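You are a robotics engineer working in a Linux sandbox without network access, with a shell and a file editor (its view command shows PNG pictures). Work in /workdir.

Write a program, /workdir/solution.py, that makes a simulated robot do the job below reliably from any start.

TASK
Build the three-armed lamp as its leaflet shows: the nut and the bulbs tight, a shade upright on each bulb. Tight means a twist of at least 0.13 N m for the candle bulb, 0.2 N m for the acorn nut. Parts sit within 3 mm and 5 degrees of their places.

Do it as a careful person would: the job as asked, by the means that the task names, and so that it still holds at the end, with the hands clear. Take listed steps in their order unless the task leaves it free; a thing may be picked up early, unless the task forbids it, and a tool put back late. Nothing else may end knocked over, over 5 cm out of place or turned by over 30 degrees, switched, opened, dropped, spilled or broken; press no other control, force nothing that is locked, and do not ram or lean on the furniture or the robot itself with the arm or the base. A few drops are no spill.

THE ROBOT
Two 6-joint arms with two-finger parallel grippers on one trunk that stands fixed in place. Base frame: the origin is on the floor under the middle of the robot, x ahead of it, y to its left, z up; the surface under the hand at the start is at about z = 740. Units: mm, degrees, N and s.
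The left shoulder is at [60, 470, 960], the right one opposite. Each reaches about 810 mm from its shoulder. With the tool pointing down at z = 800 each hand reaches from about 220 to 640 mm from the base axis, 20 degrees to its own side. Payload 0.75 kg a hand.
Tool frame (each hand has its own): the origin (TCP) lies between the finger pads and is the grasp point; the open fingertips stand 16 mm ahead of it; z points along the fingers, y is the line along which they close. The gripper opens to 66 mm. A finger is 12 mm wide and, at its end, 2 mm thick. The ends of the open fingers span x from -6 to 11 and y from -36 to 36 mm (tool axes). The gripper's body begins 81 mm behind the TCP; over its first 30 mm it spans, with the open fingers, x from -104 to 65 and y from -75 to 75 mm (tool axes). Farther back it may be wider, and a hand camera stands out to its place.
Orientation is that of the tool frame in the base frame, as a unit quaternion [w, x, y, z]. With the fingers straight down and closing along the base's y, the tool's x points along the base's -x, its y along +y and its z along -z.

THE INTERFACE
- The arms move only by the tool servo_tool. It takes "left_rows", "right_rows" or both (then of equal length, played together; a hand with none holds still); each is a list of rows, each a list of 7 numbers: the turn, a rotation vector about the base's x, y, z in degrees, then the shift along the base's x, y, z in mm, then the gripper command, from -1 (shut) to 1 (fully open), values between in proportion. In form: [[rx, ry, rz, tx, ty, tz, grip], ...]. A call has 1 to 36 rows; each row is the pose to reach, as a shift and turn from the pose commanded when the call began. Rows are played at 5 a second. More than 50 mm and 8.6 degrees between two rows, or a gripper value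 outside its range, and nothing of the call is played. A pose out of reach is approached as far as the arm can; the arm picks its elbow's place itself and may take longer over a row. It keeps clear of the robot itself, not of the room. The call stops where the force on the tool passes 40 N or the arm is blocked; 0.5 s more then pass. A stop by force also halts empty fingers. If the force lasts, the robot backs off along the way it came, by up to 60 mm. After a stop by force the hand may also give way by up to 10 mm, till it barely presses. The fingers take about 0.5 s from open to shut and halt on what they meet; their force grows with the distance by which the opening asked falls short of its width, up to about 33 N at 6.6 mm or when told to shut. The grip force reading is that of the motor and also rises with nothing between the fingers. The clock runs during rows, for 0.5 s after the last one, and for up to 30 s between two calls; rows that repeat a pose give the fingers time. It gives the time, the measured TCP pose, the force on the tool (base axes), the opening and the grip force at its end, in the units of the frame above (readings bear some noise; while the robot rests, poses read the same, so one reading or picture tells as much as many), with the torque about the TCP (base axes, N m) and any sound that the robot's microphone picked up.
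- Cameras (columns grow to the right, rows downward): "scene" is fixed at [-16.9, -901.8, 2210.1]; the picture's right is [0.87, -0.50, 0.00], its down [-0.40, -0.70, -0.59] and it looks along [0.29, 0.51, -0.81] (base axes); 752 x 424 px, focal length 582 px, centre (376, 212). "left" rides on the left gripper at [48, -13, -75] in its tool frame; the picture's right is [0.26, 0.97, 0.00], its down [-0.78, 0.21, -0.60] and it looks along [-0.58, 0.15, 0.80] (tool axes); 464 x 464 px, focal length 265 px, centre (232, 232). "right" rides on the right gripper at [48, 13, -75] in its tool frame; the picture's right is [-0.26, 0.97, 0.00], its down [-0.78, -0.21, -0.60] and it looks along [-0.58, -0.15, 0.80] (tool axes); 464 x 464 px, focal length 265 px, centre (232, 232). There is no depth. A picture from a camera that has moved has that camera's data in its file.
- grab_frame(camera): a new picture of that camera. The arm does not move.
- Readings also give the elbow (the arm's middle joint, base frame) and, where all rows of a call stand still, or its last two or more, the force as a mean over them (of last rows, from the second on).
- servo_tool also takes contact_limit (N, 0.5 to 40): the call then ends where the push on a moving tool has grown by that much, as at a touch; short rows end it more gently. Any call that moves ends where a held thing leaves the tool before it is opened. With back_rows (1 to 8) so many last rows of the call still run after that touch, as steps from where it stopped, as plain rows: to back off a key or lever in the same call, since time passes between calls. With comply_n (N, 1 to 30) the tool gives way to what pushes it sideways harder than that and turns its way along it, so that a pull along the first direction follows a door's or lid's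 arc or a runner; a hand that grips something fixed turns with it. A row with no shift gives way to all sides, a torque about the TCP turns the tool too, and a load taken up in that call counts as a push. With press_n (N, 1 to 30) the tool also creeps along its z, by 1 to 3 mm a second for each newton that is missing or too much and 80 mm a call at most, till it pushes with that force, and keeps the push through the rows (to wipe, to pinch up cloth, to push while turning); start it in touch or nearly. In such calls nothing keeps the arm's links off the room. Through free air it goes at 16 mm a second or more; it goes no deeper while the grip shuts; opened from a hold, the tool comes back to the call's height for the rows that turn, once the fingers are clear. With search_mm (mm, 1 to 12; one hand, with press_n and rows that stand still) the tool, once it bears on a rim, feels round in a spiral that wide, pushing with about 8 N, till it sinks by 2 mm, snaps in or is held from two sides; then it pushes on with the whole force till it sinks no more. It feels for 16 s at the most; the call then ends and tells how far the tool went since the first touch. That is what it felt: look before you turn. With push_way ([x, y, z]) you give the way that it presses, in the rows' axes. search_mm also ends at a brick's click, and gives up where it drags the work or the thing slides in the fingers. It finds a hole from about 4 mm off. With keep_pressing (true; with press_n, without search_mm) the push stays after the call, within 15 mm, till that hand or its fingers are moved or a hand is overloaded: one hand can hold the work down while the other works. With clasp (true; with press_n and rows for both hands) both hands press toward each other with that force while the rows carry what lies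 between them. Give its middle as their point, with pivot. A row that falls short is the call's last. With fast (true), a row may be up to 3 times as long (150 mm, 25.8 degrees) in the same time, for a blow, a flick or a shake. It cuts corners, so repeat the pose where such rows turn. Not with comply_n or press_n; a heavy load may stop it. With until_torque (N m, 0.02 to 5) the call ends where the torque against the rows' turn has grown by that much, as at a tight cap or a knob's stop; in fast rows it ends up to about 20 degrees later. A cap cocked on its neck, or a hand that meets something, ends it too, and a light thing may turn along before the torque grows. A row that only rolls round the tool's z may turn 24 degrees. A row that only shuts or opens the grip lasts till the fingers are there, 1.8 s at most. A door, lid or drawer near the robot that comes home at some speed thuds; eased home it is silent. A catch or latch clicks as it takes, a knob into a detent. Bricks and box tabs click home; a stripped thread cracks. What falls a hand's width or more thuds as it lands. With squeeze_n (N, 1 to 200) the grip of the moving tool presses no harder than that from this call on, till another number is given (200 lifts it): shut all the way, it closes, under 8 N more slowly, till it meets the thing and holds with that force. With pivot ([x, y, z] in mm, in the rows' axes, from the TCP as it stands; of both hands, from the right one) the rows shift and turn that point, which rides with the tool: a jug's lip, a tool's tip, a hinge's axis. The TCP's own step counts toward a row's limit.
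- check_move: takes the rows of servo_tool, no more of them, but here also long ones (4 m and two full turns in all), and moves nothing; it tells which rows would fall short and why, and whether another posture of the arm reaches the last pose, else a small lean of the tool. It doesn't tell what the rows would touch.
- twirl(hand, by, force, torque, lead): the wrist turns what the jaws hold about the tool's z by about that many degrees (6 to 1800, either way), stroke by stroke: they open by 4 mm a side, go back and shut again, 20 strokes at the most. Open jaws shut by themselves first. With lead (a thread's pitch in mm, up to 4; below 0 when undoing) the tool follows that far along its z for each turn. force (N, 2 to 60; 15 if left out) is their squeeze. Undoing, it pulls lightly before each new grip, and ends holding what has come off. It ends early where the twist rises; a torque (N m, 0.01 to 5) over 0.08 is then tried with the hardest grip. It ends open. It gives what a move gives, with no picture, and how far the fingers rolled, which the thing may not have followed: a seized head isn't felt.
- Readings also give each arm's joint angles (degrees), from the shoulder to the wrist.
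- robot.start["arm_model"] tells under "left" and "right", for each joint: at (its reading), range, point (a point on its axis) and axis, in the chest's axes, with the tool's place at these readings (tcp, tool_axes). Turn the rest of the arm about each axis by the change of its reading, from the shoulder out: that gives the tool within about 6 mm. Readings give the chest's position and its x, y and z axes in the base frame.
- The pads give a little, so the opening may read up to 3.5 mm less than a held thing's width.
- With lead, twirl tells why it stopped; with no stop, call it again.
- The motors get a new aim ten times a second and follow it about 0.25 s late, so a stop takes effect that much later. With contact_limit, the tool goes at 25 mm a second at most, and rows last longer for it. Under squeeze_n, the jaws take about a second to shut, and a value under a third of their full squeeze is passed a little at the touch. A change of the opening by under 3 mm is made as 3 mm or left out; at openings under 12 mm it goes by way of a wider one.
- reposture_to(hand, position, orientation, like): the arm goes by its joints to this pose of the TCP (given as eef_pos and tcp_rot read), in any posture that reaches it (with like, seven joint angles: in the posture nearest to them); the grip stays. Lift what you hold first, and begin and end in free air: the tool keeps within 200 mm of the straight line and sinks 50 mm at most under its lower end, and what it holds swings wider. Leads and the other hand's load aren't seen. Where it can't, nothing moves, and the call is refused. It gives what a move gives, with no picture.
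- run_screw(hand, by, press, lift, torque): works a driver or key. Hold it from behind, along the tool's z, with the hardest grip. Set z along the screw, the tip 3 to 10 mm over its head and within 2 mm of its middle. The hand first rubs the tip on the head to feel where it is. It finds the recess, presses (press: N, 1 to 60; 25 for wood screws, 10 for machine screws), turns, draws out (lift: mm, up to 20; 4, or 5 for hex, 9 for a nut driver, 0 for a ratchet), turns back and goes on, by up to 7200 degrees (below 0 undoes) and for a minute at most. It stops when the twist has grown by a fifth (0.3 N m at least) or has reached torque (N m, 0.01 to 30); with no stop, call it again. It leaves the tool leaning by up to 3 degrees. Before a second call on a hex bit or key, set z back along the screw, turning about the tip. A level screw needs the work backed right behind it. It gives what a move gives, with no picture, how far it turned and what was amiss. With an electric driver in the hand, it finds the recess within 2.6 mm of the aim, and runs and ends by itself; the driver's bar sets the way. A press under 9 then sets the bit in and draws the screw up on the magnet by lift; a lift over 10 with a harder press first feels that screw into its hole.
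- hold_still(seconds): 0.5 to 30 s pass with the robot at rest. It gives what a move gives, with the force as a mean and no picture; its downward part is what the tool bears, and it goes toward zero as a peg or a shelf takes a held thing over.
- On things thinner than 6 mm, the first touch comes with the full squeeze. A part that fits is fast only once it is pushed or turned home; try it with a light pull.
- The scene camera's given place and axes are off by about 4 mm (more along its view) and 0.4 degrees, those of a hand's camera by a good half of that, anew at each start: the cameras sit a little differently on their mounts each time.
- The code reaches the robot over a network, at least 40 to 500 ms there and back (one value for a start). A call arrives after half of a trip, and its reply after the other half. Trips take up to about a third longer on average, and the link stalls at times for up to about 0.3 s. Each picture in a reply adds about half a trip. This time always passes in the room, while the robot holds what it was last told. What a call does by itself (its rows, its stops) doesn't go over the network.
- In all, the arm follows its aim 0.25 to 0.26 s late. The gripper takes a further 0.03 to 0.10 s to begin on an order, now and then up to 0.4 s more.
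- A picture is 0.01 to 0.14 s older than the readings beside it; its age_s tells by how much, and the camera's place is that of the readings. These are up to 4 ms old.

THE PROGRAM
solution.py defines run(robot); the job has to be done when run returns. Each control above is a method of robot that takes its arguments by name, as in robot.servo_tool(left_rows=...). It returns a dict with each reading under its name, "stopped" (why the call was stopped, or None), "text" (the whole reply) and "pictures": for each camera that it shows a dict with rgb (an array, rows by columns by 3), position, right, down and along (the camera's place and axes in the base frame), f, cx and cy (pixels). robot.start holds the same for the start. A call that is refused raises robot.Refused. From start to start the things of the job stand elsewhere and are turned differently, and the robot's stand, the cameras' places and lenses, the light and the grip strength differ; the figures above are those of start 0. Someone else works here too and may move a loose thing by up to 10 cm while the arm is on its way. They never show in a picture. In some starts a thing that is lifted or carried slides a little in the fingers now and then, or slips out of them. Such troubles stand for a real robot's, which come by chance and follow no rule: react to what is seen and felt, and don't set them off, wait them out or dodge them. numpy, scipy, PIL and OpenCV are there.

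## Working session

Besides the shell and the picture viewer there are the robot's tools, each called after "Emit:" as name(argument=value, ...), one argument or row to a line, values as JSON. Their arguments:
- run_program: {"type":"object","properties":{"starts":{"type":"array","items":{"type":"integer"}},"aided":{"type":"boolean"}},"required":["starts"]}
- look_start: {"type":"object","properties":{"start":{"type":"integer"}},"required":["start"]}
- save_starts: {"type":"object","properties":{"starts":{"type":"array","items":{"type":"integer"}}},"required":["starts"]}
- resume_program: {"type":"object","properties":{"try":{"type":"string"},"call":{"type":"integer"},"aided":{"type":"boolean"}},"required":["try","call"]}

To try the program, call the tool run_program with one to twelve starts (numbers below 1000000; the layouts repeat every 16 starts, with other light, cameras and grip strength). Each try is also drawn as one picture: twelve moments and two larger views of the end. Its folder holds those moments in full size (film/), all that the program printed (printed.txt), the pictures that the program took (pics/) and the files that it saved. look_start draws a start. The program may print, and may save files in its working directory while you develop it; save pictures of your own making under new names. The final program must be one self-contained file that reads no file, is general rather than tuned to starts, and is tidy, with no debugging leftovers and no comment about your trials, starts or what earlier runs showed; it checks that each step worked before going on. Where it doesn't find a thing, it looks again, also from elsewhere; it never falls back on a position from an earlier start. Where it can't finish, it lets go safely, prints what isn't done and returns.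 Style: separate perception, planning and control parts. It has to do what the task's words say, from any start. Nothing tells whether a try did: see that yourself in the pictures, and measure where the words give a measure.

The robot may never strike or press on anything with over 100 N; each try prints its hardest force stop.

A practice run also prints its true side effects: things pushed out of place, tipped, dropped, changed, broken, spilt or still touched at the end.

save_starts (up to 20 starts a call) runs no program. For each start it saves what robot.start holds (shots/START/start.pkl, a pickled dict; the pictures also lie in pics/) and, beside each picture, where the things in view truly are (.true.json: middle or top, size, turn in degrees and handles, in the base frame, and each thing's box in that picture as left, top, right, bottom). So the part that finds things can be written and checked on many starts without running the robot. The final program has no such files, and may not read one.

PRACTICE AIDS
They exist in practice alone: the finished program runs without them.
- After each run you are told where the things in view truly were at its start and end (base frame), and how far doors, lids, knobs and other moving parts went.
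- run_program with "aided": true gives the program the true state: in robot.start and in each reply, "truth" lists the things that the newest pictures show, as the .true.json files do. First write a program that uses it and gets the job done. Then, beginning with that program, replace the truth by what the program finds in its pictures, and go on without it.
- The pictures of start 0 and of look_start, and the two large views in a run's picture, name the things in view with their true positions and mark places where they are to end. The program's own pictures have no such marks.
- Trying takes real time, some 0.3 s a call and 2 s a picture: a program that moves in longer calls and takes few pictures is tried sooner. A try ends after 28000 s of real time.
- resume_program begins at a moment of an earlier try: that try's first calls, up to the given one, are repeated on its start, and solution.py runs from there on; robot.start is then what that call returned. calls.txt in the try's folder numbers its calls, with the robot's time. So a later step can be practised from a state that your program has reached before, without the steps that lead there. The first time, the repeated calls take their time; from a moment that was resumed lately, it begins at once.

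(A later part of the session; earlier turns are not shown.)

```bash
cd /workdir; cat src/q_looking.py src/r_handling.py
```

```text
# ======================================================================================
# Skills: looking over the table
# ======================================================================================

SURVEY = np.array([[35, 15, 83, 35, 81, 14], [42, 5, 99, 14, 68, 74], [38, 33, 63, -23, 49, 156],
                   [5, 42, 47, 31, 77, 157], [-19, 32, 58, 27, 81, 147], [-29, 32, 76, 67, 86, 45],
                   [40, -18, 120, -19, 90, -47], [8, -26, 138, -21, 69, -84]], float)


def survey(cell):
    """Pictures of the whole table from both hands; the first ones also calibrate the arms."""
    pictures = []
    for joints, arm in itertools.product(SURVEY, cell.arms):
        arm.open_to(OPEN)
        if Space(arm.kinematics, cell.things, OPEN).clearance(joints[None])[0] > 20:
            cell.go(arm, joints)
            pictures.append(cell.snap(arm))
    if cell.backdrop is None:
        cell.calibration.solve(pictures)
        cell.backdrop = Backdrop(pictures)
        cell.things = [cell.backdrop.leaflet]
        note("calibration", cell.calibration.values.round(1))
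    return pictures


def look_at(cell, spot, count):
    """Pictures of a spot from several sides, by the nearer hand."""
    arm = min(cell.arms, key=lambda arm: norm(arm.kinematics.shoulder - spot))
    if norm(pos(cell.other(arm).tool) - spot) < 330:
        cell.park(cell.other(arm))
    pictures = []
    for _ in range(count):
        if cell.view(arm, spot, [pos(picture.T) for picture in pictures], distance=230, lowest=35):
            pictures.append(cell.snap(arm))
    note("look at", spot, len(pictures))
    return pictures


def recheck(cell, pictures):
    """Update the things that the pictures show, and forget the loose parts that have gone."""
    mounted = [rider for thing in cell.things for rider in thing.family[1:]]
    for thing in cell.besides(*mounted):
        others, views = cell.besides(*thing.family), best_views(thing, pictures)
        if thing.shape is LEAFLET or sum(len(Sighting(thing, view, others).points) > 25 for view in views) < 2:
            continue
        seen = verify(thing, pictures, others)
        note("recheck", thing.shape.name, thing.middle, seen.middle - thing.middle, "q", seen.quality)
        if seen.quality < 0.45 and thing.shape is COLUMN:
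            seen = (find(COLUMN, 1, Votes(pictures, cell.backdrop, others), pictures, others) + [seen])[0]
        if seen.quality > 0.45:
            turns = pose(R=about(Z, np.arange(0, 360, STANDING.get(thing.shape, 360))))
            thing.move_to(min(seen.T @ turns, key=lambda T: norm(difference(T, thing.T)[:3])))
        elif thing.shape not in STANDING:
            cell.lose(thing)


def search(cell, pictures):
    """Find the missing things in the pictures, looking closer at what is doubtful; returns whether all are there."""
    settled, visited = cell.things, []
    hints = [Thing(step.shape, anchor.T @ seat) for lamp in cell.things if lamp.shape is COLUMN and lamp.riders
             for step in STEPS for anchor, seat in step.free_seats(lamp)]
    for _ in range(4):
        cell.things = take_stock(pictures, cell.backdrop, settled, hints)
        note("stock", [(t.shape.name, t.middle.round().tolist(), round(float(t.quality), 2)) for t in cell.things if t not in settled])
        short = [k for k, group in enumerate(STOCK) if lacking(group, cell.things)]
        spots = [thing.middle for thing in cell.things if not is_sure(thing)]
        if short:
            spots = cell.spots + Votes(pictures, cell.backdrop, cell.things).leftovers(len(visited) + 2) + spots
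        count = len(visited)
        for spot in spots:
            if len(visited) < count + 3 and all(norm(spot - other) > 60 for other in visited):
                visited.append(spot)
                pictures = pictures + look_at(cell, spot, 3)
        if len(visited) == count:
            break
        later = [shape for group in STOCK[min(short, default=9) + 1:] for shape in group]
        settled = [thing for thing in cell.things if thing in settled or is_sure(thing) and thing.shape not in later]
    for thing in cell.things:
        thing.quality = 1.0
    return not any(lacking(group, cell.things) for group in STOCK)


def look_again(cell):
    """Bring the things up to date: first round the spots where something happened, then everywhere."""
    cell.wary = True
    spots, cell.spots = cell.spots, []
    pictures = []
    for k, spot in enumerate(spots):
        if all(norm(spot - other) > 60 for other in spots[:k]):
            pictures += look_at(cell, spot, 4)
    recheck(cell, pictures)
    if not pictures or not search(cell, pictures):
        pictures = survey(cell)
        recheck(cell, pictures)
        search(cell, pictures)
    cell.wary, cell.spots = False, []


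# ======================================================================================
# Skills: taking, passing on and putting down
# ======================================================================================

SQUEEZE = {COLUMN: 200, ARM: 200, COVER: 25, NUT: 25, SLEEVE: 14, BULB: 14, SHADE: 10}
PIVOTS = [nudged(pose(), np.array(step, float)) for step in
          ([0, 14, 0, 0, 0, 0], [0, -14, 0, 0, 0, 0], [10, 0, 0, 0, 0, 0], [-10, 0, 0, 0, 0, 0], [0, 30, 0, 0, 0, 0],
           [0, -30, 0, 0, 0, 0], [0, 0, 0, 0, 0, 7], [0, 0, 0, 7, 0, 0], [0, 0, 0, -7, 0, 0])]


def withdraw(arm, opening):
    arm.open_to(opening)
    arm.load = None
    arm.glide(arm.kinematics.backed(arm.tool, STAND_OFF))


def go_round(arm, tool, width):
    """From the stand-off, bring the open fingers round something that wide; returns whether they got there."""
    arm.open_to(opening_for(width))
    entry = arm.kinematics.backed(tool, 24)
    arm.glide(entry)
    arm.settle(entry, tolerance=(2.0, 2.0, 3.0), tries=3)
    arm.glide(tool @ pose(-Z * 2), 0.25)
    miss = arm.settle(tool, tolerance=(1.5, 1.4, 1.2))
    note("   around", miss, difference(arm.tool, tool))
    return miss < 3


def take(arm, thing, T, grasp):
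    """Shut the hand on a thing that is at T by the arm's own readings."""
    if go_round(arm, T @ grasp.T, grasp.width):
        arm.shut(SQUEEZE[thing.shape])
    note("   shut", difference(arm.tool, T @ grasp.T), "width", grasp.width, arm.opening)
    if not max(grasp.width - grasp.give, 2.5) < arm.opening < grasp.width + 3.5:
        withdraw(arm, opening_for(grasp.width))
        raise Mishap(f"the {arm.hand} hand did not get its grip")
    in_hand = inverse(arm.tool) @ T
    arm.load, arm.source = Thing(thing.shape, shifted(in_hand, -Y * (in_hand @ grasp.T)[1, 3])), thing
    arm.held = arm.opening


def grip(cell, arm, thing, grasp):
    """Take hold of a thing where it stands, after a close look at it."""
    arm.open_to(OPEN)
    cell.go(arm, *arm.kinematics.solve(np.array([stand_off(thing.T @ grasp.T), thing.T @ grasp.T])))
    cell.spots = [thing.middle]
    picture = cell.snap(arm)
    if not cell.refit(thing, [picture], (2, 2, 3, 2, 2, 0.7)):
        raise Mishap(f"the {thing.shape.name} is not where it was")
    cell.tried.append(thing.T @ grasp.T)
    if thing.shape is BULB and lies_reversed(thing, picture, cell.screens(thing)):
        thing.move_to(thing.T @ BULB.flip)
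        raise Mishap("the bulb lies the other way round")
    take(arm, thing, arm.tool @ inverse(picture.tool) @ thing.T, grasp)
    cell.things.remove(thing)


def pick_up(cell, arm, part, grasp):
    grip(cell, arm, part, grasp)
    arm.glide(shifted(arm.tool, Z * lift_for(part, cell.things)), 0.3)


def let_go(cell, arm):
    """Open the hand and draw it back; returns what it held, among the things again."""
    thing = arm.source
    thing.move_to(arm.carried.T)
    cell.things.append(thing)
    cell.spots = [thing.middle]
    withdraw(arm, opening_for(arm.opening))
    return thing


def check_hold(cell, arm):
    """Feel whether the hand still holds its load; if not, keep clear of where that may be until it has been looked for."""
    arm.shut(SQUEEZE[arm.load.shape])
    if arm.opening > max(0.8 * arm.held - 4, 2.0):
        return
    thing, last = arm.source, arm.carried
    if norm(last.middle - thing.middle) > 100:
        thing.move_to(last.T)
    cell.things.append(thing)
    cell.spots = [thing.middle, np.append(last.middle[:2], TABLE_Z + 20)]
    arm.load, cell.wary = None, True


def measure_load(cell, arm):
    """Fit the pose of an arm's load in its hand to a picture from each hand; returns the pictures, made to agree."""
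    pictures, shape = [cell.snap(arm), cell.snap(cell.other(arm))], arm.load.shape
    screens = cell.things + hand_body(arm.tool, arm.opening)
    fit = fit_pose(arm.load, pictures, screens, (6, 4), held=True)
    if fit.share < 0.6:
        starts = [fit.T] + [pivot @ arm.load.T for pivot in PIVOTS] + [arm.load.T @ shape.flip] * (shape is BULB)
        fit = best_fit(arm.load, starts, pictures, screens, (8, 5), held=True)
    pictures[0].T = shifted(pictures[0].T, fit.shift)
    note("   load", shape.name, difference(fit.T, arm.load.T), fit.shares, fit.counts, "shift", fit.shift, pictures=pictures, things=[Thing(shape, pictures[0].tool @ fit.T)])
    if fit.share < 0.3:
        raise Mishap(f"the {shape.name} does not sit in the hand as it should")
    arm.load.T = fit.T
    return pictures


def hand_over(cell, giver, wanted):
    """Pass the giver's load to the other hand, in one of the wanted grasps; returns that grasp."""
    taker, shape = cell.other(giver), giver.load.shape
    joints, grasp = next(hand_overs(giver, taker, cell.things, cell.table, wanted), (None, None))
    if grasp is None:
        raise Mishap(f"no way was found to pass the {shape.name} to the {taker.hand} hand")
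    note("hand over", shape.name, "to", taker.hand, pos(giver.kinematics.tool(joints)), grasp.width, grasp.mounts)
    cell.go(giver, joints)
    points = apply(giver.carried.T, shape.points[:6])
    cell.view(taker, points, [pos(giver.camera.place(giver.joints))], distance=170, lowest=-30)
    measure_load(cell, giver)
    cell.go(taker, taker.kinematics.solve(giver.carried.T @ grasp.T @ pose(-Z * STAND_OFF)))
    own, seen = measure_load(cell, giver)
    take(taker, giver.source, taker.tool @ inverse(seen.tool) @ own.tool @ giver.load.T, grasp)
    withdraw(giver, opening_for(giver.opening))
    cell.park(giver)
    return grasp


def fetch(cell, arm, part, grasp, goals, merits, rise):
    """Pick a part up, and pass it on till a hand holds it as one of the goals needs; returns that arm and goal."""
    pick_up(cell, arm, part, grasp)
    for _ in range(4):
        for holding in (inverse(arm.load.T), grasp.T) if grasp.mounts else ():
            goal = plan_place(arm, holding, goals, cell.things, rise, merits)
            if goal is not None:
                return arm, goal
        placings = [(placing_scores(hand.kinematics, part.shape, goals, cell.things, rise) + merits[:, None]).max(0)
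                    for hand in (cell.other(arm), arm)]
        grasp, arm = hand_over(cell, arm, taking_scores(part.shape, *placings)), cell.other(arm)
    raise Mishap(f"no way was found to put the {part.shape.name} in its place")


def put_down(cell, arm, goal):
    """Set the load gently on the table, and see where it has come to rest."""
    cell.go(arm, *arm.kinematics.solve(shifted(goal, np.outer([LIFT, 0], Z)) @ inverse(arm.load.T)))
    arm.glide(shifted(goal, Z * 7) @ inverse(arm.load.T), 0.3)
    arm.settle(shifted(goal, Z * 3) @ inverse(arm.load.T), tolerance=(2.0, 4.0, 1.5))
    arm.press(2, 3)
    thing = let_go(cell, arm)
    arm.open_to(OPEN)
    if not cell.refit(thing, [cell.snap(arm)], (3, 3, 6, 5, 5, 1), (9, 6, 4, 2, 2)):
        raise cell.lose(thing)


def haul(cell, column, site):
    """Slide the heavy column towards its site, and see where it has got to."""
    plan = plan_haul(cell.arms, column, cell.besides(column), site)
    if plan is None:
        raise Mishap("no grasp was found to slide the column")
    arm, grasp, poses = plan
    note("haul", arm.hand, grasp.width, pos(poses[0]), pos(poses[-1]), "site", pos(site), difference(site, column.T))
    cell.park(cell.other(arm))
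    grip(cell, arm, column, grasp)
    arm.haul(poses @ inverse(poses[0]) @ arm.tool, unit(pos(poses[-1]) - pos(poses[0])) * 11 + Z * 6)
    let_go(cell, arm)
    column.move_to(levelled(column.T))
    arm.open_to(OPEN)
    pictures = [cell.snap(arm)]
    for viewer in (cell.other(arm), arm):
        if cell.view(viewer, column.middle, [pos(picture.T) for picture in pictures], subject=column, distance=190):
            pictures.append(cell.snap(viewer))
    seen = verify(column, pictures, cell.besides(column))
    note("hauled", difference(seen.T, column.T), "to site", difference(site, seen.T), seen.quality, pictures=pictures, things=[seen])
    if seen.quality < 0.45:
        raise Mishap("the column is not where it was slid to")
    column.move_to(seen.T)
```

```bash
cd /workdir; cat src/s_mounting.py src/k_leaflet.py; cat dev/h.py; cat dry.sh
```

```text
# ======================================================================================
# Skills: seating a part, and screwing it tight
# ======================================================================================

EXTRA_TWIST = 0.09  # N m over what a thread needs


def line_up(cell, arm, step, anchor, seat):
    """Hold the load just over its seat, judged from pictures of both.

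    Returns the seat by the arm's readings, or None if the load sits in the hand such that the arm cannot take it there.
    """
    viewer, hover = cell.other(arm), Z * (step.depth + 5)
    seated = anchor.T @ seat @ inverse(arm.load.T)
    ahead = arm.kinematics.solve(np.array([shifted(seated, hover + Z * 17), shifted(seated, hover / 2), seated, stand_off(seated)]))
    cell.go(arm, *ahead)
    cell.spots = [pos(anchor.T @ seat)]
    points = pos(anchor.T @ seat) + np.outer(step.depth + np.array([-12, 1, 10, 22, 35]), Z)
    eyes, watching = [pos(arm.camera.place(arm.joints))], False
    for leeway in (1, 1, 1, 1.2, 1.4, 1.7):
        if not watching:
            if not cell.view(viewer, points, eyes, ahead, anchor):
                cell.park(viewer)
            eyes.append(pos(viewer.camera.place(viewer.joints)))
        pictures = measure_load(cell, arm)
        watching = cell.locate(anchor, pictures)
        if not watching and len(eyes) > 2:
            raise Mishap("the lamp is not where it was")
        if watching:
            target = arm.tool @ inverse(pictures[0].tool) @ anchor.T @ seat
            error = step.misfit(arm.carried.T, shifted(target, hover))
            note("   lined", error)
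            goal = shifted(target, hover) @ inverse(arm.load.T)
            tools = np.array([shifted(goal, Z * 2), shifted(goal, -hover), anchor.T @ seat @ inverse(arm.load.T)])
            if (arm.kinematics.room(arm.kinematics.solve(tools[:2])).min() < -2 or (error[:2] > [20, 30]).any()
                    or hand_clearance(tools[2:], arm.opening, cell.things, 3)[0] < -3):
                return None
            if (np.abs(error) < step.aim * leeway).all():
                return target
            arm.glide(shifted(goal, Z * 2), 0.25)
            arm.settle(goal, pos(arm.load.T), (1.0, 0.8, 2.0))
    raise Mishap(f"the {step.shape.name} could not be lined up")


def lower(cell, arm, step, anchor, seat, target):
    """Take the lined-up load down and press it home; returns whether the pictures show it seated."""
    def tool_at(height):
        return shifted(target, Z * height) @ inverse(arm.load.T)

    if step.force:
        arm.settle(tool_at(step.depth + 4), pos(arm.load.T), (1.0, 0.6, 2.0), 3)
        arm.slide(tool_at(max(step.depth - 3, 0)), 0.12)
        arm.press(step.force, int(step.depth / 2.5) + 5)
        note("   pressed", step.misfit(arm.carried.T, target))
        if step.misfit(arm.carried.T, target)[2] > 3:
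            arm.press(step.force, int(step.depth / 2.5) + 5, search_mm=3)
            note("   searched", step.misfit(arm.carried.T, target))
    else:
        arm.slide(tool_at(step.depth / 2), 0.2)
        arm.slide(tool_at(4), 0.12)
        arm.settle(tool_at(1), tolerance=(2.0, 1.5, 2.0), tries=4)
    pictures = measure_load(cell, arm)
    cell.locate(anchor, pictures)
    note("   lowered", step.misfit(pictures[0].tool @ arm.load.T, anchor.T @ seat))
    return step.is_seated(pictures[0].tool @ arm.load.T, anchor.T @ seat, 1.1 if step.force else 2.0)


def set_upright(part, seat):
    """Take a part to be at its seat, spun as it is."""
    part.move_to(pose(pos(seat), turn_onto(axis_z(part.T), axis_z(seat)) @ rot(part.T)))


def inspect(cell, part, step, anchor, seat, pictures):
    """Whether the pictures show a part at its seat in the anchor."""
    cell.locate(anchor, pictures)
    set_upright(part, anchor.T @ seat)
    found = cell.refit(part, pictures, (3, 3), (10, 6, 3.5, 2, 2))
    note("   inspect", step.misfit(part.T, anchor.T @ seat))
    if not (found and step.is_seated(part.T, anchor.T @ seat)):
        return False
    if part.shape.round:
        set_upright(part, anchor.T @ seat)
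    return True


def mount(cell, arm, step, anchor, seat):
    """Put an arm's load at its seat in the anchor, and let it go there."""
    for _ in range(4):
        target = line_up(cell, arm, step, anchor, seat)
        if target is not None:
            with contextlib.suppress(Mishap):
                if lower(cell, arm, step, anchor, seat, target):
                    break
            if not arm.rise(max(step.depth + 18 - step.misfit(arm.carried.T, target)[2], 18)):
                break  # its seat holds it fast
        goal = plan_place(arm, inverse(arm.load.T), (anchor.T @ seat)[None], cell.things, step.depth + 22)
        if goal is None and target is None:
            raise Mishap(f"the {step.shape.name} cannot go to its place as it sits in the hand")
        seat = seat if goal is None else inverse(anchor.T) @ goal
    else:
        raise Mishap(f"the {step.shape.name} does not go into its place")
    part = let_go(cell, arm)
    arm.open_to(OPEN)
    if not inspect(cell, part, step, anchor, seat, [cell.snap(hand) for hand in cell.arms]):
        raise Mishap(f"the {step.shape.name} did not stay in its place")
    anchor.riders.append(part)


def wind_back(arm):
    """Roll the open hand back for a new stroke; returns the twist that the wrist's friction alone shows."""
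    if arm.pinned:
        arm.bear_down(0)
    arm.pin()
    arm.roll(WOUND_BACK - 6 - arm.rolled)
    arm.roll(6, 3)
    return arm.twist


def stroke(arm, thread, idle):
    """Roll on till the wrist's end, till the thread is tight or till the fingers slide off; returns the highest twist borne."""
    peak, end, narrowest = 0.0, -WOUND_BACK, arm.opening - 2.6
    arm.bear_down(5)
    while arm.rolled < end - 10 and arm.opening > narrowest:
        if not arm.roll(min(end - arm.rolled, 160), 8, until_torque=0.08) and arm.twist - idle < 0.12:
            continue
        twists = [0.0]
        while len(twists) < 30 and arm.rolled < end + 8 and arm.opening > narrowest:
            if arm.roll(1.6, 0.8):
                raise Mishap(f"the {arm.hand} hand was stopped as it turned")
            twists.append(arm.twist - idle)
            peak = max(peak, np.mean(twists[-2:]))
            slipping = len(twists) > 10 and max(twists[-10:]) < max(twists[:-10]) + 0.01
            if peak > thread.twist + EXTRA_TWIST or slipping and peak > 0.1 or len(twists) > 7 and peak < 0.08:
                break
        note("   twists", np.array(twists), "idle", idle, "rolled", arm.rolled)
        if peak > 0.11:
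            break
    return peak


def sight_thread(cell, arm, part):
    """Locate the lamp round a part; returns the pictures, and the pose that takes what they show to the arm's readings."""
    pictures = [cell.snap(arm), cell.snap(cell.other(arm))]
    if not cell.locate(part, pictures):
        raise Mishap("the lamp is not where it was")
    return pictures, arm.tool @ inverse(pictures[0].tool)


def tighten(cell, part, step, anchor):
    """Screw a part down from above, stroke by stroke, till it bears the full twist."""
    thread, name = step.thread, part.shape.name
    home, waist = step.seats[0] @ pose(-Z * thread.length), pose(Z * thread.height)
    plan = plan_thread_grip(cell.arms, pos(part.T @ waist), cell.things)
    if plan is None:
        raise Mishap(f"the {name} cannot be reached from above")
    arm, tool, wait = plan
    viewer = cell.other(arm)
    ahead = arm.kinematics.solve(tool @ pose(R=about(Z, np.arange(0, 330, 40))))
    arm.open_to(OPEN)
    cell.go(arm, wait, *ahead)
    cell.spots = [part.middle]
    if not cell.view(viewer, part.middle + np.outer([-8, 0, 8], Z), [pos(arm.camera.place(arm.joints))], ahead, part, 170):
        cell.park(viewer)
    pictures, to_readings = sight_thread(cell, arm, part)
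    if not cell.refit(part, pictures, (1.5, 2.5)):
        raise Mishap(f"the {name} is not on its thread")
    note("tighten", name, arm.hand, step.misfit(part.T, anchor.T @ step.seats[0]))
    go_round(arm, pose(pos(to_readings @ part.T @ waist), rot(tool)), OPEN)
    firm, idles = 0, []
    for _ in range(int(thread.length / thread.pitch * 1.2) + 6):
        arm.open_to(OPEN)
        idles.append(wind_back(arm))
        _, to_readings = sight_thread(cell, arm, part)
        arm.open_to(opening_for(thread.width))
        arm.settle(pose(pos(to_readings @ part.T @ waist), rot(tool)), tolerance=(1.5, 1.0, 2.0), tries=5)
        arm.shut(200)
        if arm.opening < thread.width - 7:
            raise Mishap(f"the {name} is not on its thread")
        twist = stroke(arm, thread, np.mean(idles))
        firm += twist > 1.25 * thread.twist
        left = step.misfit(part.T, anchor.T @ home)[2] - thread.pitch * (arm.rolled - WOUND_BACK) / 360
        set_upright(part, anchor.T @ home @ pose(Z * max(left, 0)))
        note("   stroke", twist, "idle", np.mean(idles), "left", left, "w", arm.opening)
        if twist > thread.twist + EXTRA_TWIST or firm == 2:
            break
    withdraw(arm, OPEN)
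    if not inspect(cell, part, step, anchor, home, [cell.snap(arm), cell.snap(viewer)]) or not firm:
        raise Mishap(f"the {name} did not come tight on its seat")


# ======================================================================================
# Planning: the leaflet's steps
# ======================================================================================

class Thread:
    """A part that is screwed down by `length`, gripped from above at `height`, until it bears `twist` (N m)."""

    def __init__(self, length, pitch, height, width, twist):
        self.length, self.pitch, self.height, self.width, self.twist = length, pitch, height, width, twist


class Step:
    """Parts of one shape go to seats posed in their anchors: `depth` down from first touch, pressed with `force`.

    `aim` is how nearly a part has to be lined up over its seat, and `fit` how near to it a seated one is seen.
    """

    def __init__(self, shape, anchor, seats, depth, force, thread=None, aim=(1.8, 1.3, 4), fit=(5, 3.5, 3)):
        self.shape, self.anchor, self.seats = shape, anchor, np.reshape(seats, (-1, 4, 4))
        self.depth, self.force, self.thread, self.aim, self.fit = depth, force, thread, np.array(aim), np.array(fit)

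    def free_seats(self, column):
        """Pairs of anchor and seat that still want a part."""
        return [(anchor, seat) for anchor in column.family if anchor.shape is self.anchor for seat in self.seats
                if not any(rider.shape is self.shape and norm(pos(rider.T) - pos(anchor.T @ seat)) < 20 for rider in anchor.riders)]

    def misfit(self, T, seat):
        """How far a part is from its seat: turned, sideways and higher."""
        step = difference(T, seat)
        turned = angle_between(axis_z(T), axis_z(seat)) if self.shape.round else norm(step[:3])
        return np.array([turned, norm(step[3:5]), step[5]])

    def is_seated(self, T, seat, leeway=1.0):
        """Whether a part is at its seat, or farther down its thread."""
        error = self.misfit(T, seat)
        return bool((error < self.fit * leeway).all() and error[2] > -6 - (self.thread.length if self.thread else 0))


STEPS = [Step(ARM, COLUMN, SOCKETS, 20.4, 10),
         Step(COVER, COLUMN, pose(Z * 108.4), 23.6, 8),
         Step(NUT, COLUMN, pose(Z * 133), 0.0, 4, Thread(8.0, 1.25, 17.5, 24.5, 0.2), fit=(9, 4, 3)),
         Step(SLEEVE, ARM, HOLDER, 48.0, 6, fit=(7, 5, 3.5)),
         Step(BULB, ARM, HOLDER @ pose(Z * 42), 6.0, 6, Thread(7.5, 2.6, 49.0, 35.3, 0.13), fit=(12, 6, 3)),
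         Step(SHADE, BULB, pose(Z * 13.5), 75.5, 0, aim=(3.5, 2.2, 6), fit=(5, 4, 3.5))]


# ---------------- dev harness
import pickle,time,os,sys,traceback,types,resource
np.set_printoptions(precision=2,suppress=True,linewidth=220)
cv2.setNumThreads(1)
SH={s.name:s for s in (LEAFLET,COLUMN,SHADE,ARM_RACK,BULB_RACK,SLEEVE_BOARD,ARM,COVER,BULB,SLEEVE,NUT,HOLDER_ON_PAN)}
LOG=open('log.txt','w');CALLS=[];SPY=[None];SHOTS=[];NSHOT=[0]
def log(*a):
    s=SPY[0];print(f'{s.n:4d}' if s else '',*[round(float(x),2) if isinstance(x,(float,np.floating)) else x for x in a],file=LOG,flush=True)
class Spy:
    def __init__(s,r,n=0):s.r=r;s.n=n;s.start=r.start;s.Refused=r.Refused;s.last=r.start;s.truth=None;SPY[0]=s
    def __getattr__(s,k):
        f=getattr(s.r,k)
        def g(**kw):
            s.n+=1;o=f(**kw)
            if k!='grab_frame' and k!='check_move':s.last=o
            if o.get('truth'):s.truth=o['truth']
            CALLS.append((s.n,k,{a:(np.array(b,np.float32) if 'rows' in a else b) for a,b in kw.items()},{a:b for a,b in o.items() if a not in('pictures','text')}))
            opts={a:b for a,b in kw.items() if 'rows' not in a};snd=[v for a,v in o.items() if 'sound' in a and v]
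            if k=='servo_tool' and (o.get('stopped') or 'out of reach' in o['text'] or snd or 'search_mm' in kw):log('      call',opts,'|',o.get('stopped'),snd,'|',brief(o))
            return o
        return g
def brief(o):
    return ' / '.join(l for l in o['text'].split('\n') if not l.startswith(('left_','right_','chest','clock')))[:300]
MOD=sys.modules['sol']=types.ModuleType('sol')
for _k,_v in list(globals().items()):
    if isinstance(_v,type) and _v.__module__==__name__:_v.__module__='sol';setattr(MOD,_k,_v)
class Pk(pickle.Pickler):
    def persistent_id(s,o):
        if isinstance(o,Shape) and o.name in SH:return o.name
        if isinstance(o,Spy):return 'robot'
        if isinstance(o,Grain):
            if not os.path.exists('grain.pkl'):pickle.dump((o.cell,o.values,o.weights),open('grain.pkl','wb'))
            return 'grain'
def mark(job):
    s=SPY[0]
    with open(f'{s.n}.ck','wb') as f:Pk(f).dump(job)
    log('---- mark clock',s.last['clock'],'cpu',int(time.process_time()),'mem',resource.getrusage(0).ru_maxrss//1024)
    if STOP(job):raise KeyboardInterrupt
def restore(path,spy):
    class U(pickle.Unpickler):
        def persistent_load(s,k):return spy if k=='robot' else Grain(*pickle.load(open(os.path.dirname(path)+'/grain.pkl','rb'))) if k=='grain' else SH[k]
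    return U(open(path,'rb')).load()
def overlay(p,things,size=300,focus=None,radius=None,label=''):
    focus=things[0].middle if focus is None else focus;radius=radius or max(things[0].shape.radius,35)
    c,d=p.project(np.array(focus));h=np.clip(radius/max(d,20)*p.focal*1.15,15,232);s=size/2/h;c=np.clip(c,h,464-h)
    M=np.array([[s,0,size/2-s*c[0]],[0,s,size/2-s*c[1]]]);im=cv2.warpAffine(p.rgb,M,(size,size),flags=cv2.INTER_CUBIC)
    for t in things:
        S=Sighting(t,p,[o for o in things if o is not t])
        if len(S.points)<2:continue
        S.search(t.T,2);r=S.residuals(t.T)[0];ok=(abs(r)<1)&(S.strength>0.4)
        for (u,v),k in zip(p.project(apply(t.T,S.points))[0]*s+M[:,2],ok):cv2.circle(im,(int(u*8),int(v*8)),6,(0,255,0) if k else (255,0,0),-1,cv2.LINE_AA,3)
    im=cv2.rotate(im,cv2.ROTATE_180) if rot(p.T)[2,1]>0 else im
    cv2.putText(im,label,(2,12),0,0.45,(255,255,0));os.makedirs('ov',exist_ok=True);NSHOT[0]+=1
    cv2.imwrite(f'ov/{SPY[0].n if SPY[0] else 0:04d}_{NSHOT[0]:03d}.jpg',im[...,::-1])
def note(*a,pictures=(),things=(),trace=False):
    if a:log(*a)
    if trace:log('      at',' < '.join(f'{f.name}' for f in traceback.extract_tb(sys.exc_info()[2])[::-1]))
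    for p in pictures:overlay(p,things,label=f'{SPY[0].n if SPY[0] else 0} {str(a[0]).strip()} {p.camera.hand}')
def of(c,shape):return [t for t in c.things if t.shape is shape]
STOP=lambda job:False
RESUME=None
_run,_Job=run,Job
def run(robot):
    global Job
    spy=Spy(robot,RESUME[1] if RESUME else 0)
    try:
        if RESUME:
            job=restore(f'/workdir/runs/{RESUME[0]}/{RESUME[1]}.ck',spy);Job=lambda r:job
        _run(spy)
    except KeyboardInterrupt:print('stopped')
    except Exception:log(traceback.format_exc());print(traceback.format_exc()[-500:])
    log('END clock',spy.last['clock'],'cpu',int(time.process_time()))
    pickle.dump(CALLS,open('calls.pkl','wb'))
#!/bin/bash
export OMP_NUM_THREADS=1 OPENBLAS_NUM_THREADS=1; cd /workdir
python dev/dry.py 0 1 2 3 4 5 6 7 > /tmp/a 2>&1 & python dev/dry.py 8 9 10 11 12 13 14 15 >/tmp/b 2>&1; wait; cat /tmp/a /tmp/b
```

```bash
cd /workdir; for f in src/*.py; do awk -v f=$f 'length>120 && $0 !~ /^ *note\(/ {print f":"NR":"length": "$0}' $f; done | cut -c5-
```

```text
a_geometry.py:208:125:         poses = pose(pos(tool), about(unit(np.cross(pos(tool) - self.shoulder, Z)), leans) @ rot(tool)) @ pose(-Z * distance)
b_shapes.py:102:122:                 shown &= (before[0] + after[0] > 0) & (dot(eye - circle, out) > 0)  # of a face seen edge-on, the near rim
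c_parts.py:39:125:     Turned(RED, [(48, 2.5), (50, 2.5), (27.9, 72.5), (25.9, 72.5)]), ring(TRIM, 50.2, 1.6, 1.6), ring(TRIM, 26.6, 73.6, 1.6),
d_pictures.py:81:127:                   WHITE: pale * ramp(light + blue, -1.3, -0.7) * ramp(light - 2 * blue, 0.0, 0.25) * ramp(warm, -0.055, -0.09),
d_pictures.py:85:124:                   TRIM: ramp(blue, -0.28, -0.42) * ramp(blue, -0.95, -0.78) * ramp(red, 0.04, 0.12) * ramp(red, 0.52, 0.36)}
d_pictures.py:115:138:             for (u, v), radius, material in zip(uv[near].round().astype(int).tolist(), radii[near].tolist(), thing.shape.materials[near]):
d_pictures.py:149:125:         mask = ((flattened(table.astype(np.float32), H, shape) > 0.99) & (depth > 10) & (footprint < 3.4)).astype(np.float32)
d_pictures.py:212:125:         varied = [camera.place(picture.joints + steps), camera.kinematics.tool(picture.joints) @ nudged(camera.mount, steps)]
d_pictures.py:235:126:                 J = np.concatenate([ground_jacobian(pictures[i], (a + b) / 2), -ground_jacobian(pictures[j], (a + b) / 2)], 2)
e_fitting.py:42:126:         uv, along, out = (picture.project(apply(T, self.points + d))[0] for d in (0, self.tangents * 0.2, self.outward * 0.2))
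e_fitting.py:99:125:             sightings = [Sighting(thing.at(T), p, others, shifted(carrier, shift * (k > 0))) for k, p in enumerate(pictures)]
e_fitting.py:131:123:     same, reverse = (fit_pose(thing.at(T), [picture], others, (4, 3)).share for T in (thing.T, thing.T @ thing.shape.flip))
e_fitting.py:138:138:     best = max((fit_pose(thing, pictures[:3], others, (0.1, 0.1, 8, 0.3, 0.3, 0.2), (3,)) for thing in turned), key=lambda fit: fit.share)
f_finding.py:39:126:         sums = sum(gathered(p, np.dstack([p.classes[CLOTH] / np.float32(255) * ~p.fingers, ~p.fingers]), 0) for p in pictures)
f_finding.py:73:126:         return cv2.resize(weights.astype(np.float32), tuple(picture.size), interpolation=cv2.INTER_NEAREST) * ~picture.fingers
f_finding.py:77:123:     """For each cell of the space over the table, how far the pictures agree on a material that no known thing explains."""
f_finding.py:151:144:         cells = cells[self._borne(cells, 100 if shape is HOLDER_ON_PAN else shape.radius) & ((cells[:, 2] == core[2] // CELL) | (not standing))]
f_finding.py:188:125:     worth = np.array([picture.sees(points)[1].mean() for picture in pictures]) * (150 / np.maximum(norm(sights), 100)) ** 1.5
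f_finding.py:200:125:     samples = [(apply(part.T, part.shape.points[:150]), part.shape.normals[:150] @ rot(part.T).T, part.shape.materials[:150])
f_finding.py:274:127: STOCK = [{COLUMN: 1, SHADE: 3, ARM_RACK: 1, BULB_RACK: 1, SLEEVE_BOARD: 1}, {ARM: 3}, {COVER: 1, BULB: 3}, {SLEEVE: 3, NUT: 1}]
h_clearance.py:13:123:         self.clusters = np.array([np.resize(points[owner == k], (np.bincount(owner).max(), 3)) for k in range(len(seeds))])
h_clearance.py:24:122:             rows, columns = np.nonzero(thing.distance(centres, reach + self.radii.max() + 1) - self.radii < gaps[:, None])
h_clearance.py:102:124:         """The tool pose to which a hand that is close to something best goes straight; None where it need not or cannot."""
h_clearance.py:106:124:                          + [shifted(tool, (Z + homeward * lean) * rise) for rise in (25, 45, 90) for lean in (0, 0.4, 1.5)])
h_clearance.py:133:137:         tools = [shifted(ends, Z * 45), shifted(ends, Z * 100), ends @ pose(-Z * 60), nudged(tools, np.hstack([turns, shifts]) * scales)]
h_clearance.py:148:130:             return self._risk(joints).max() < risk and all((self.clearance(joints[k::3]) > needed[k::3]).all() for k in (1, 0, 2))
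i_grasps.py:33:125:     For a round part each kind stands for all its spins about the part's axis. The jaws may shut by `give` more than a width.
i_grasps.py:41:122:         columns = [np.concatenate([np.resize(family[k], family[0].size // 16) for family in families]) for k in (1, 2, 3)]
i_grasps.py:63:128:         return [(pinches(pose(Z * height), range(0, 181, 15), depth), width, (depths[0] - depth) / 4, True) for depth in depths]
i_grasps.py:77:138:         return Grasps(shape, *((pinches(wall, [tilt], 4 + abs(tilt) / 11), 6.5, -(tilt / 30) ** 2, True) for tilt, wall in walls.items()),
i_grasps.py:86:127: GIRTHS = {NUT: (13, 24.5, 6), SLEEVE: (23.9, 28, 11), BULB: (43, 35.3, 5)}  # height, width, and more width at 30 degrees askew
i_grasps.py:99:121:     widths, merits = np.where(along, length + 1, width + more * skews / 30), -4 - np.where(along, 90 - skews, skews) / 10
i_grasps.py:102:126:     rows = np.nonzero((along | (skews < 32)) & (np.abs(tools[:, 2, 1]) < 0.5) & (space.kinematics.room(joints) > 1))[0][:6000]
i_grasps.py:127:127:     scores[rows] = np.where(gaps > 0.5, 3 * np.log(np.maximum(gaps, 0.5) / 8) + comfort(space.kinematics, flat[rows]), -np.inf)
i_grasps.py:140:122:     """Merits for the goals: the most for the one that is hardest for the arm which is likely to mount the later parts."""
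i_grasps.py:176:123:             gap = hand_clearance(tools[rows] @ moved, opening_for(grasps.widths[kinds[rows]]), hand_body(giver, width), 12)
i_grasps.py:178:123:             gap = hand_clearance(tools[rows], grasps.widths[kinds[rows]], hand_body(giver @ moved, opening_for(width)), 12)
i_grasps.py:238:121:     """Those places from which an arm could take a part straight to its seat, by the arms' placing scores; best first."""
i_grasps.py:248:123:     """The best of the goals, spun as need be, at which the arm can put a load that it holds at that tool pose; or None."""
i_grasps.py:284:128:     aims = frame(sights, random.normal(size=(count, 3)) * 0.7 - Z) @ turn(random.uniform([-20, -12, 0], [0, 12, 0], (count, 3)))
i_grasps.py:286:122:     costs = travel(joints, start) / 400 + 4 * norm(eyes - target) / distance + ramp(camera.kinematics.room(joints), 10, 3)
i_grasps.py:320:123:     for i, j in zip(*np.unravel_index(np.argsort(-totals, axis=None)[:min(300, np.isfinite(totals).sum())], totals.shape)):
j_site.py:67:121:     """How far the fingers may slide on the column as they drag it along these poses; pushing at its hub, they do not."""
j_site.py:87:137:             fine = (np.minimum(arm.kinematics.room(joints), arm.kinematics.room(retreats)) > 2) & (np.abs(joints - retreats).max(1) < 40)
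j_site.py:105:121:     """Whether a part, far from the arms or close to the site, would be hard to pick up once the lamp has grown there."""
j_site.py:126:136:     gaps = [-table.distance(spots) - 25, segment_distance(way, spots, spots) - BASE_RADIUS - 12, norm((spots - pos(site))[:, :2]) - 160]
j_site.py:130:128:     costs = norm(spots - thing.middle) / 250 - np.minimum(gaps, 55) / 10 + 6 * ramp(reach, 480, 720) + 3 * ramp(reach, 380, 260)
k_leaflet.py:27:132:                 if not any(rider.shape is self.shape and norm(pos(rider.T) - pos(anchor.T @ seat)) < 20 for rider in anchor.riders)]
m_control.py:32:128:         self.joints = coarse + np.linalg.solve(J.T @ J + np.eye(6), J.T @ difference(told, self.kinematics.tool(coarse, False)))
m_control.py:92:127:             stopped = self.account(piece, self.robot.servo_tool(**{self.hand + "_rows": self.rows(piece, line[k])}, **options))
m_control.py:101:129:         cost = np.maximum.reduce([norm(steps[:, :3]) / 7.0, norm(steps[:, 3:]) / 36, np.abs(np.diff(dense, axis=0)).max(1) / 10])
p_cell.py:48:127:         against, alone = (Space(arm.kinematics, things, arm.opening, arm.load).clearance(goals) for things in (other.body, []))
p_cell.py:73:128:         for goal in viewpoints(arm.camera, space, arm.joints, np.reshape(points, (-1, 3)), screens, eyes, distance, lowest)[:3]:
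p_cell.py:100:130:         """Refit the whole lamp, and then the branch with this part, which has play in its socket; returns whether it was seen."""
r_handling.py:76:123:     """Feel whether the hand still holds its load; if not, keep clear of where that may be until it has been looked for."""
s_mounting.py:17:132:     ahead = arm.kinematics.solve(np.array([shifted(seated, hover + Z * 17), shifted(seated, hover / 2), seated, stand_off(seated)]))
s_mounting.py:122:128:     """Roll on till the wrist's end, till the thread is tight or till the fingers slide off; returns the highest twist borne."""
s_mounting.py:144:123:     """Locate the lamp round a part; returns the pictures, and the pose that takes what they show to the arm's readings."""
s_mounting.py:164:123:     if not cell.view(viewer, part.middle + np.outer([-8, 0, 8], Z), [pos(arm.camera.place(arm.joints))], ahead, part, 170):
t_job.py:52:124:         """One move towards having the column and the parts in reach, with room round it; returns whether one was needed."""
t_job.py:61:134:         if self.shift_one([part for part in loose if in_the_way(part, column.T, site) or out_of_reach(cell.arms, part, fixed, site)]):
t_job.py:75:132:         placings = {arm: placing_scores(arm.kinematics, step.shape, goals, cell.besides(*parts), rise + spare) for arm in cell.arms}
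t_job.py:80:127:         if arm is None or self.shift_one([other for other in self.loose if other is not part and burial(part, [other]) > 0.7]):
t_job.py:101:131:                   and np.isfinite(placing_scores(cell.other(arm).kinematics, SHADE, part.T[None], cell.besides(part), rise)).any()]
t_job.py:138:121:         for bulb, shade in [(bulb, shade) for bulb in self.column.family if bulb.shape is BULB for shade in bulb.riders]:
t_job.py:146:125:         """Look again; parts on a thread that are not tight yet count as mounted, like any other, if found at a free seat."""
```

```bash
cd /workdir; sed -n 1,60p src/a_geometry.py; diff -rq src /tmp/src_bak8
```

```text
"""Builds the three-armed lamp: arms, cover, nut, sleeves, bulbs and shades, in the leaflet's order.

The file runs from geometry and part models over perception, planning and control to the job.
Lengths are in mm, angles in degrees; a pose is a 4 x 4 matrix in the base frame.
"""
import collections
import contextlib
import functools
import itertools

import cv2
import numpy as np
from scipy import ndimage
from scipy.sparse.csgraph import dijkstra
from scipy.spatial import ConvexHull
from scipy.spatial.transform import Rotation

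# ======================================================================================
# Geometry
# ======================================================================================

X, Y, Z = np.eye(3)
TABLE_Z = 740.0
HANDS = ("left", "right")


def norm(v):
    return np.linalg.norm(v, axis=-1)


def unit(v):
    v = np.asarray(v, float)
    return v / np.maximum(norm(v), 1e-9)[..., None]


def dot(a, b):
    return np.sum(a * b, axis=-1)


def angle_between(a, b):
    return np.degrees(np.arccos(np.clip(dot(unit(a), unit(b)), -1, 1)))


def turn(vector):
    """Rotation matrices from rotation vectors."""
    vector = np.array(vector, float)
    matrices = Rotation.from_rotvec(vector.reshape(-1, 3), degrees=True).as_matrix()
    return matrices.reshape(vector.shape + (3,))


def turn_vector(R):
    vectors = Rotation.from_matrix(np.reshape(R, (-1, 3, 3))).as_rotvec(degrees=True)
    return vectors.reshape(np.shape(R)[:-1])


def about(axis, angles):
    """Rotations by these angles about one unit axis."""
    a = np.radians(angles)[..., None, None]
    cross = np.cross(np.eye(3), axis)
    return np.eye(3) + np.sin(a) * cross + (1 - np.cos(a)) * (cross @ cross)
```

```bash
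cd /workdir; p(){ sed -n "$2p" src/$1*; echo ...; }; p a_ 203,209; p b_ 98,103; p c_ 36,42; p d_ 76,86; p d_ 112,117; p d_ 205,271; p e_ 40,43;  p h_ 102,107; p h_ 130,134; p i_ 28,45; p i_ 56,88; grep -n "def _find_leaflet" -A14 src/f_*; grep -n "def _lengthwise_edges" -A22 src/b_*
```

```text
        return np.nan_to_num(np.minimum(left, (joints[..., 2] - 18) / 2), nan=-99)

    def backed(self, tool, distance):
        """A tool pose drawn back along its fingers, leaning towards the shoulder where the reach calls for that."""
        leans = np.arange(0, 36, 3)
        poses = pose(pos(tool), about(unit(np.cross(pos(tool) - self.shoulder, Z)), leans) @ rot(tool)) @ pose(-Z * distance)
        return poses[(self.solve(poses)[:, 2] > np.where(leans, 25, 14)).argmax()]
...
            circle, out = self._circle(*self.profile[k], gap)
            n1, n2 = out * before[0] + Z * before[1], out * after[0] + Z * after[1]
            shown = (dot(before, after) < 0.85) | (dot(eye - circle, n1) * dot(eye - circle, n2) < 0)
            if max(abs(before[1]), abs(after[1])) > 0.99 and abs(eye[2] - circle[0, 2]) < 0.12 * norm(eye):
                shown &= (before[0] + after[0] > 0) & (dot(eye - circle, out) > 0)  # of a face seen edge-on, the near rim
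            rows.append(np.stack([circle, np.cross(Z, out), n1, n2], 1)[shown])
...
                   (12.7, 68), (6.5, 82), (2.8, 87.7), (0, 89)])], True, 5.0)

SHADE = Shape("shade", [
    Turned(RED, [(48, 2.5), (50, 2.5), (27.9, 72.5), (25.9, 72.5)]), ring(TRIM, 50.2, 1.6, 1.6), ring(TRIM, 26.6, 73.6, 1.6),
    ring(BRASS, 11.9, 59.4, 1.1), ring(BRASS, 19.1, 30, 1.1)], True, 8.0, 1.2)
SPOKE = np.array([[13, 0, 60.5], [25.5, 0, 72.5]])

...
        blue, red, light = (channel - level for channel, level in zip(log_colour(self.rgb, 0.8), table))
        warm = red + blue / 3
        pale = ramp(blue, -0.09, -0.15) * ramp(blue, -0.68, -0.52) * ramp(red, 0.26, 0.16)
        layers = {BRASS: ramp(blue, -0.52, -0.72) * ramp(red, 0.7, 0.5) * ramp(light, -1.6, -1.1),
                  DARK: pale * ramp(light - blue, -0.05, -0.4),
                  WHITE: pale * ramp(light + blue, -1.3, -0.7) * ramp(light - 2 * blue, 0.0, 0.25) * ramp(warm, -0.055, -0.09),
                  RED: ramp(red, 0.25, 0.45) * ramp(blue, -0.55, -0.35),
                  WOOD: pale * ramp(blue, -0.26, -0.34) * ramp(warm, -0.11, -0.08),
                  CLOTH: ramp(blue, -0.17, -0.10) * ramp(red, 0.16, 0.08) * ramp(light, -1.4, -1.0),
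                  TRIM: ramp(blue, -0.28, -0.42) * ramp(blue, -0.95, -0.78) * ramp(red, 0.04, 0.12) * ramp(red, 0.52, 0.36)}
        return np.array([layers[material] * 255 for material in COLOURS], np.uint8)
...
            uv, depth = self.project(apply(thing.T, thing.shape.points))
            radii = (0.7 * thing.shape.gap * self.focal / np.maximum(depth, 30) + 1.5).astype(int)
            near = (depth > 30) & (np.abs(uv - self.centre).max(1) < self.centre[0] + radii)
            for (u, v), radius, material in zip(uv[near].round().astype(int).tolist(), radii[near].tolist(), thing.shape.materials[near]):
                cv2.circle(layers[material], (u, v), radius, 1, -1)
        return layers
...
            camera.kinematics.offsets = values[:6].copy()
            camera.mount = nudged(camera.nominal, values[6:])

    def _prediction(self, picture):
        """The camera's pose by the joints, and how it changes with that hand's twelve values."""
        camera, steps = picture.camera, np.eye(6) * 0.01
        T = camera.place(picture.joints)
        varied = [camera.place(picture.joints + steps), camera.kinematics.tool(picture.joints) @ nudged(camera.mount, steps)]
        return T, difference(np.concatenate(varied), T).T / 0.01

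    def _adjust(self, pictures, links, noise):
        count = 24 + 6 * len(pictures)
        for round_ in range(9):
            H, g = np.zeros((count, count)), np.zeros(count)
            H[:24, :24] = np.diag(np.tile(self.PRIOR, 2) ** -2.0)
            g[:24] = H[:24, :24] @ self.values.ravel()

            def add(columns, J, residuals, weights):
                H[np.ix_(columns, columns)] += J.T @ (J * weights[:, None])
                g[columns] += J.T @ (residuals * weights)

            own = [24 + 6 * k + np.arange(6) for k in range(len(pictures))]
            for picture, columns in zip(pictures, own):
                T, J = self._prediction(picture)
                gap = difference(picture.T, T)
                shared = 12 * HANDS.index(picture.camera.hand) + np.arange(12)
                add(np.r_[columns, shared], np.hstack([np.eye(6), -J]), gap, 1 / (self.PLAY ** 2 + gap ** 2 / 6))
            scale = noise * max(1, 8 * 0.55 ** round_)
            for i, j, uv_i, uv_j in links:
                a, b = pictures[i].on_level(uv_i), pictures[j].on_level(uv_j)
                J = np.concatenate([ground_jacobian(pictures[i], (a + b) / 2), -ground_jacobian(pictures[j], (a + b) / 2)], 2)
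                weights = 0.5 / (scale ** 2 + norm(a - b) ** 2)
                add(np.r_[own[i], own[j]], J.reshape(-1, 12), (a - b)[:, :2].ravel(), np.repeat(weights, 2))
            step = -np.linalg.solve(H, g)
            self.values += step[:24].reshape(2, 12)
            self._adopt()
            for picture, columns in zip(pictures, own):
                picture.T = nudged(picture.T, step[columns])
        self.doubt = np.sqrt(np.diag(np.linalg.inv(H))[:24]).reshape(2, 12)

    def solve(self, pictures):
        passes = [(2.6, 65, 4.0), (1.5, 22, 1.5)] * (self.grain is None) + [(1.5, 6, 0.7), (1.5, 4, 0.6)]
        for cell, reach, noise in passes:
            grains = [Grain.of(picture, cell) for picture in pictures]
            links = []
            for i, j in itertools.combinations(range(len(pictures)), 2):
                pairs = grains[i].matches(grains[j], reach)
                if len(pairs) >= 3:
                    links.append((i, j, pictures[i].project(pairs[:, 0])[0], pictures[j].project(pairs[:, 1])[0]))
            self._adjust(pictures, links, noise)
        self.grain = Grain.merged([Grain.of(picture, 1.5) for picture in pictures])

    def register(self, picture):
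        """Refine a picture's pose against the table's grain; returns how many patches agree."""
        pairs = Grain.of(picture, 1.5).matches(self.grain, 7)
        if len(pairs) < 5:
            return 0
        uv, told = picture.project(pairs[:, 0])[0], picture.T
        for scale in (3, 1.5, 0.8, 0.6, 0.6):
            gaps = (picture.on_level(uv) - pairs[:, 1])[:, :2]
            J = ground_jacobian(picture, pairs[:, 1]).reshape(-1, 6)
            weights = np.repeat(1 / (scale ** 2 + norm(gaps) ** 2), 2)
            drift = difference(picture.T, told)
            prior = 1 / (2 * self.PLAY ** 2 + drift ** 2 / 6)
            H = J.T @ (J * weights[:, None]) + np.diag(prior)
            picture.T = nudged(picture.T, -np.linalg.solve(H, J.T @ (gaps.ravel() * weights) + prior * drift))
        return int((norm(gaps) < 1.2).sum())
...
        picture, T = self.picture, self.carrier @ T
        reach = self.reach = 2 + (reach - 2) * np.clip(self.scale, 1, 3)
        uv, along, out = (picture.project(apply(T, self.points + d))[0] for d in (0, self.tangents * 0.2, self.outward * 0.2))
        along = unit(along - uv)
...
        """The tool pose to which a hand that is close to something best goes straight; None where it need not or cannot."""
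        kinematics, tool = self.kinematics, self.kinematics.tool(joints)
        homeward = unit((kinematics.shoulder - pos(tool)) * [1, 1, 0])
        goals = np.array([kinematics.backed(tool, back) for back in (40, 70)]
                         + [shifted(tool, (Z + homeward * lean) * rise) for rise in (25, 45, 90) for lean in (0, 0.4, 1.5)])
        lines = kinematics.solve(nudged(tool, np.linspace(0, 1, 13)[:, None, None] * difference(goals, tool)))
...
            turns *= Z
        shifts = random.normal(size=(len(tools), 3)) * [110, 110, 70] + Z * 110
        ends = self.kinematics.tool(np.array([start, goal]))
        tools = [shifted(ends, Z * 45), shifted(ends, Z * 100), ends @ pose(-Z * 60), nudged(tools, np.hstack([turns, shifts]) * scales)]
        joints = self.kinematics.solve(np.concatenate(tools))
...


class Grasps:
    """The kinds of grasp on a part: tool poses in its frame, with widths, merits and whether they serve for mounting.

    For a round part each kind stands for all its spins about the part's axis. The jaws may shut by `give` more than a width.
    A part that has to stay upright is `sided`: it cannot be carried through a whole roll of the wrist, so each kind
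    comes twice, once for either side of the roll's range.
    """

    def __init__(self, shape, *families, spins=SPINS, give=5.5, sided=False):
        self.spins, self.give = spins if shape.round else SPINS[:1], give
        self.poses = np.concatenate([family[0].reshape(-1, 4, 4) for family in families])
        columns = [np.concatenate([np.resize(family[k], family[0].size // 16) for family in families]) for k in (1, 2, 3)]
        part = [Thing(shape, ALOFT)]
        fits = hand_clearance(ALOFT @ self.poses, columns[0] + 3, part, 3) > 0
        for back in (0, 15, 30, 45):
            fits &= hand_clearance(ALOFT @ self.poses @ pose(-Z * back), opening_for(columns[0]), part, 3) > 1.5
...
    def one(self, spin, kind):
        return Grasp(self.spins[spin] @ self.poses[kind], self.widths[kind], self.mounts[kind], self.give)


@functools.cache
def grasps_of(shape):
    def across(height, width, depths):
        return [(pinches(pose(Z * height), range(0, 181, 15), depth), width, (depths[0] - depth) / 4, True) for depth in depths]

    if shape is COLUMN:
        return Grasps(shape, (SOCKETS[:, None] @ pinches(pose([2, 0, -11]), range(-30, 76, 15), 8), 18.1, 0.0, False),
                      (SPINS[:, None] @ pinches(pose(Z * 108), range(0, 76, 15), 8), 7.8, -4.0, False))
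    if shape is ARM:
        block_, bow = pose([4.5, 0, 7.5]), pose([66, 0, -26.6], about(Y, 90))
        return Grasps(shape, (pinches(block_, range(-30, 31, 15), 10.5), 13.1, 2.0, True),
                      *((HOLDER @ SPINS[:, None] @ pinches(pose(Z * 29), range(0, 136, 15), depth), 20.7, merit, False)
                        for depth, merit in ((5, 0.0), (9, -1.0))),
                      (bow @ SPINS[:, None] @ pinches(pose(), range(60, 121, 15), 11), 8.5, -4.0, False))
    if shape is SHADE:
        walls = {tilt: pose([25.4 - abs(tilt) / 50, tilt / 9, 73.6], about(Y, abs(tilt) / 10 - 17.5) @ about(Z, -90))
                 for tilt in range(-45, 46, 15)}
        return Grasps(shape, *((pinches(wall, [tilt], 4 + abs(tilt) / 11), 6.5, -(tilt / 30) ** 2, True) for tilt, wall in walls.items()),
                      spins=SPINS[[3, 4, 5, 11, 12, 13, 19, 20, 21]], sided=True)
    return Grasps(shape, *{
        COVER: across(5.5, 51.6, (12.5,)) + across(7, 51.6, (12.5,)),
        NUT: across(12, 24.5, (6, 9)),
        SLEEVE: across(23.9, 28, (7, 10)),
        BULB: across(43, 35.3, (2, 6, 9))}[shape])


GIRTHS = {NUT: (13, 24.5, 6), SLEEVE: (23.9, 28, 11), BULB: (43, 35.3, 5)}  # height, width, and more width at 30 degrees askew


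...
49:    def _find_leaflet(cloth, pictures):
50-        def border(margin):
51-            corners = np.array([[60, 210 + margin, 0], [-margin, 210 + margin, 0]])
52-            corners = np.vstack([corners, corners[::-1] * [1, -1, 1]])
53-            return np.vstack([spread(a, b, 12) for a, b in zip(corners, corners[1:])])
54-
55-        places = np.stack(np.meshgrid(np.arange(540, 860, 6), np.arange(-260, 260, 8), TABLE_Z), -1).reshape(-1, 1, 3)
56-        poses = pose(places, about(Z, np.arange(-24, 25, 2))).reshape(-1, 4, 4).astype(np.float32)
57-        inside, outside = (cloth[tuple(cells_of(apply(poses, border(margin)))[:2])].mean(1) for margin in (-7, 7))
58-        guess = Thing(LEAFLET, poses[(outside - inside).argmax()].astype(float))
59-        return verify(guess, pictures, [])
60-
61-    def weights(self, picture):
62-        """How much each pixel counts: fully before the table, little before the room, not before the leaflet."""
63-        uv = np.moveaxis(np.mgrid[1.5:picture.size[1]:4, 1.5:picture.size[0]:4][::-1], 0, -1)
111:    def _lengthwise_edges(self, a, b, n, eye, gap):
112-        if self.square is None:
113-            cosine = (dot(a, n) - eye[2] * n[1]) / max(norm(eye[:2]) * n[0], 1e-9)
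114-            if abs(cosine) >= 0.98:
115-                return []
116-            outs = heading(azimuth(eye) + np.degrees(np.arccos(cosine)) * np.array([1, -1]))
117-            lines = [(o * a[0], o * b[0], o, o) for o in outs]
118-        else:
119-            extra = np.array([*self.square, 0])
120-            lines = [((o + t) * (a[0] + extra), (o + t) * (b[0] + extra), o, t) for o in (X, -X) for t in (Y, -Y)]
121-        rows = []
122-        for start, end, o1, o2 in lines:
123-            start, end = start + Z * a[1], end + Z * b[1]
124-            rest = [unit(end - start), o1 * n[0] + Z * n[1], o2 * n[0] + Z * n[1]]
125-            rows.append(np.array([[point, *rest] for point in spread(start, end, gap)]))
126-        return rows
127-
128-
129-class Tube:
130-    """A round tube along a line of (x, z) points."""
131-
132-    def __init__(self, material, line, radius):
133-        self.material, self.line, self.radius = material, np.array(line, float), radius
```

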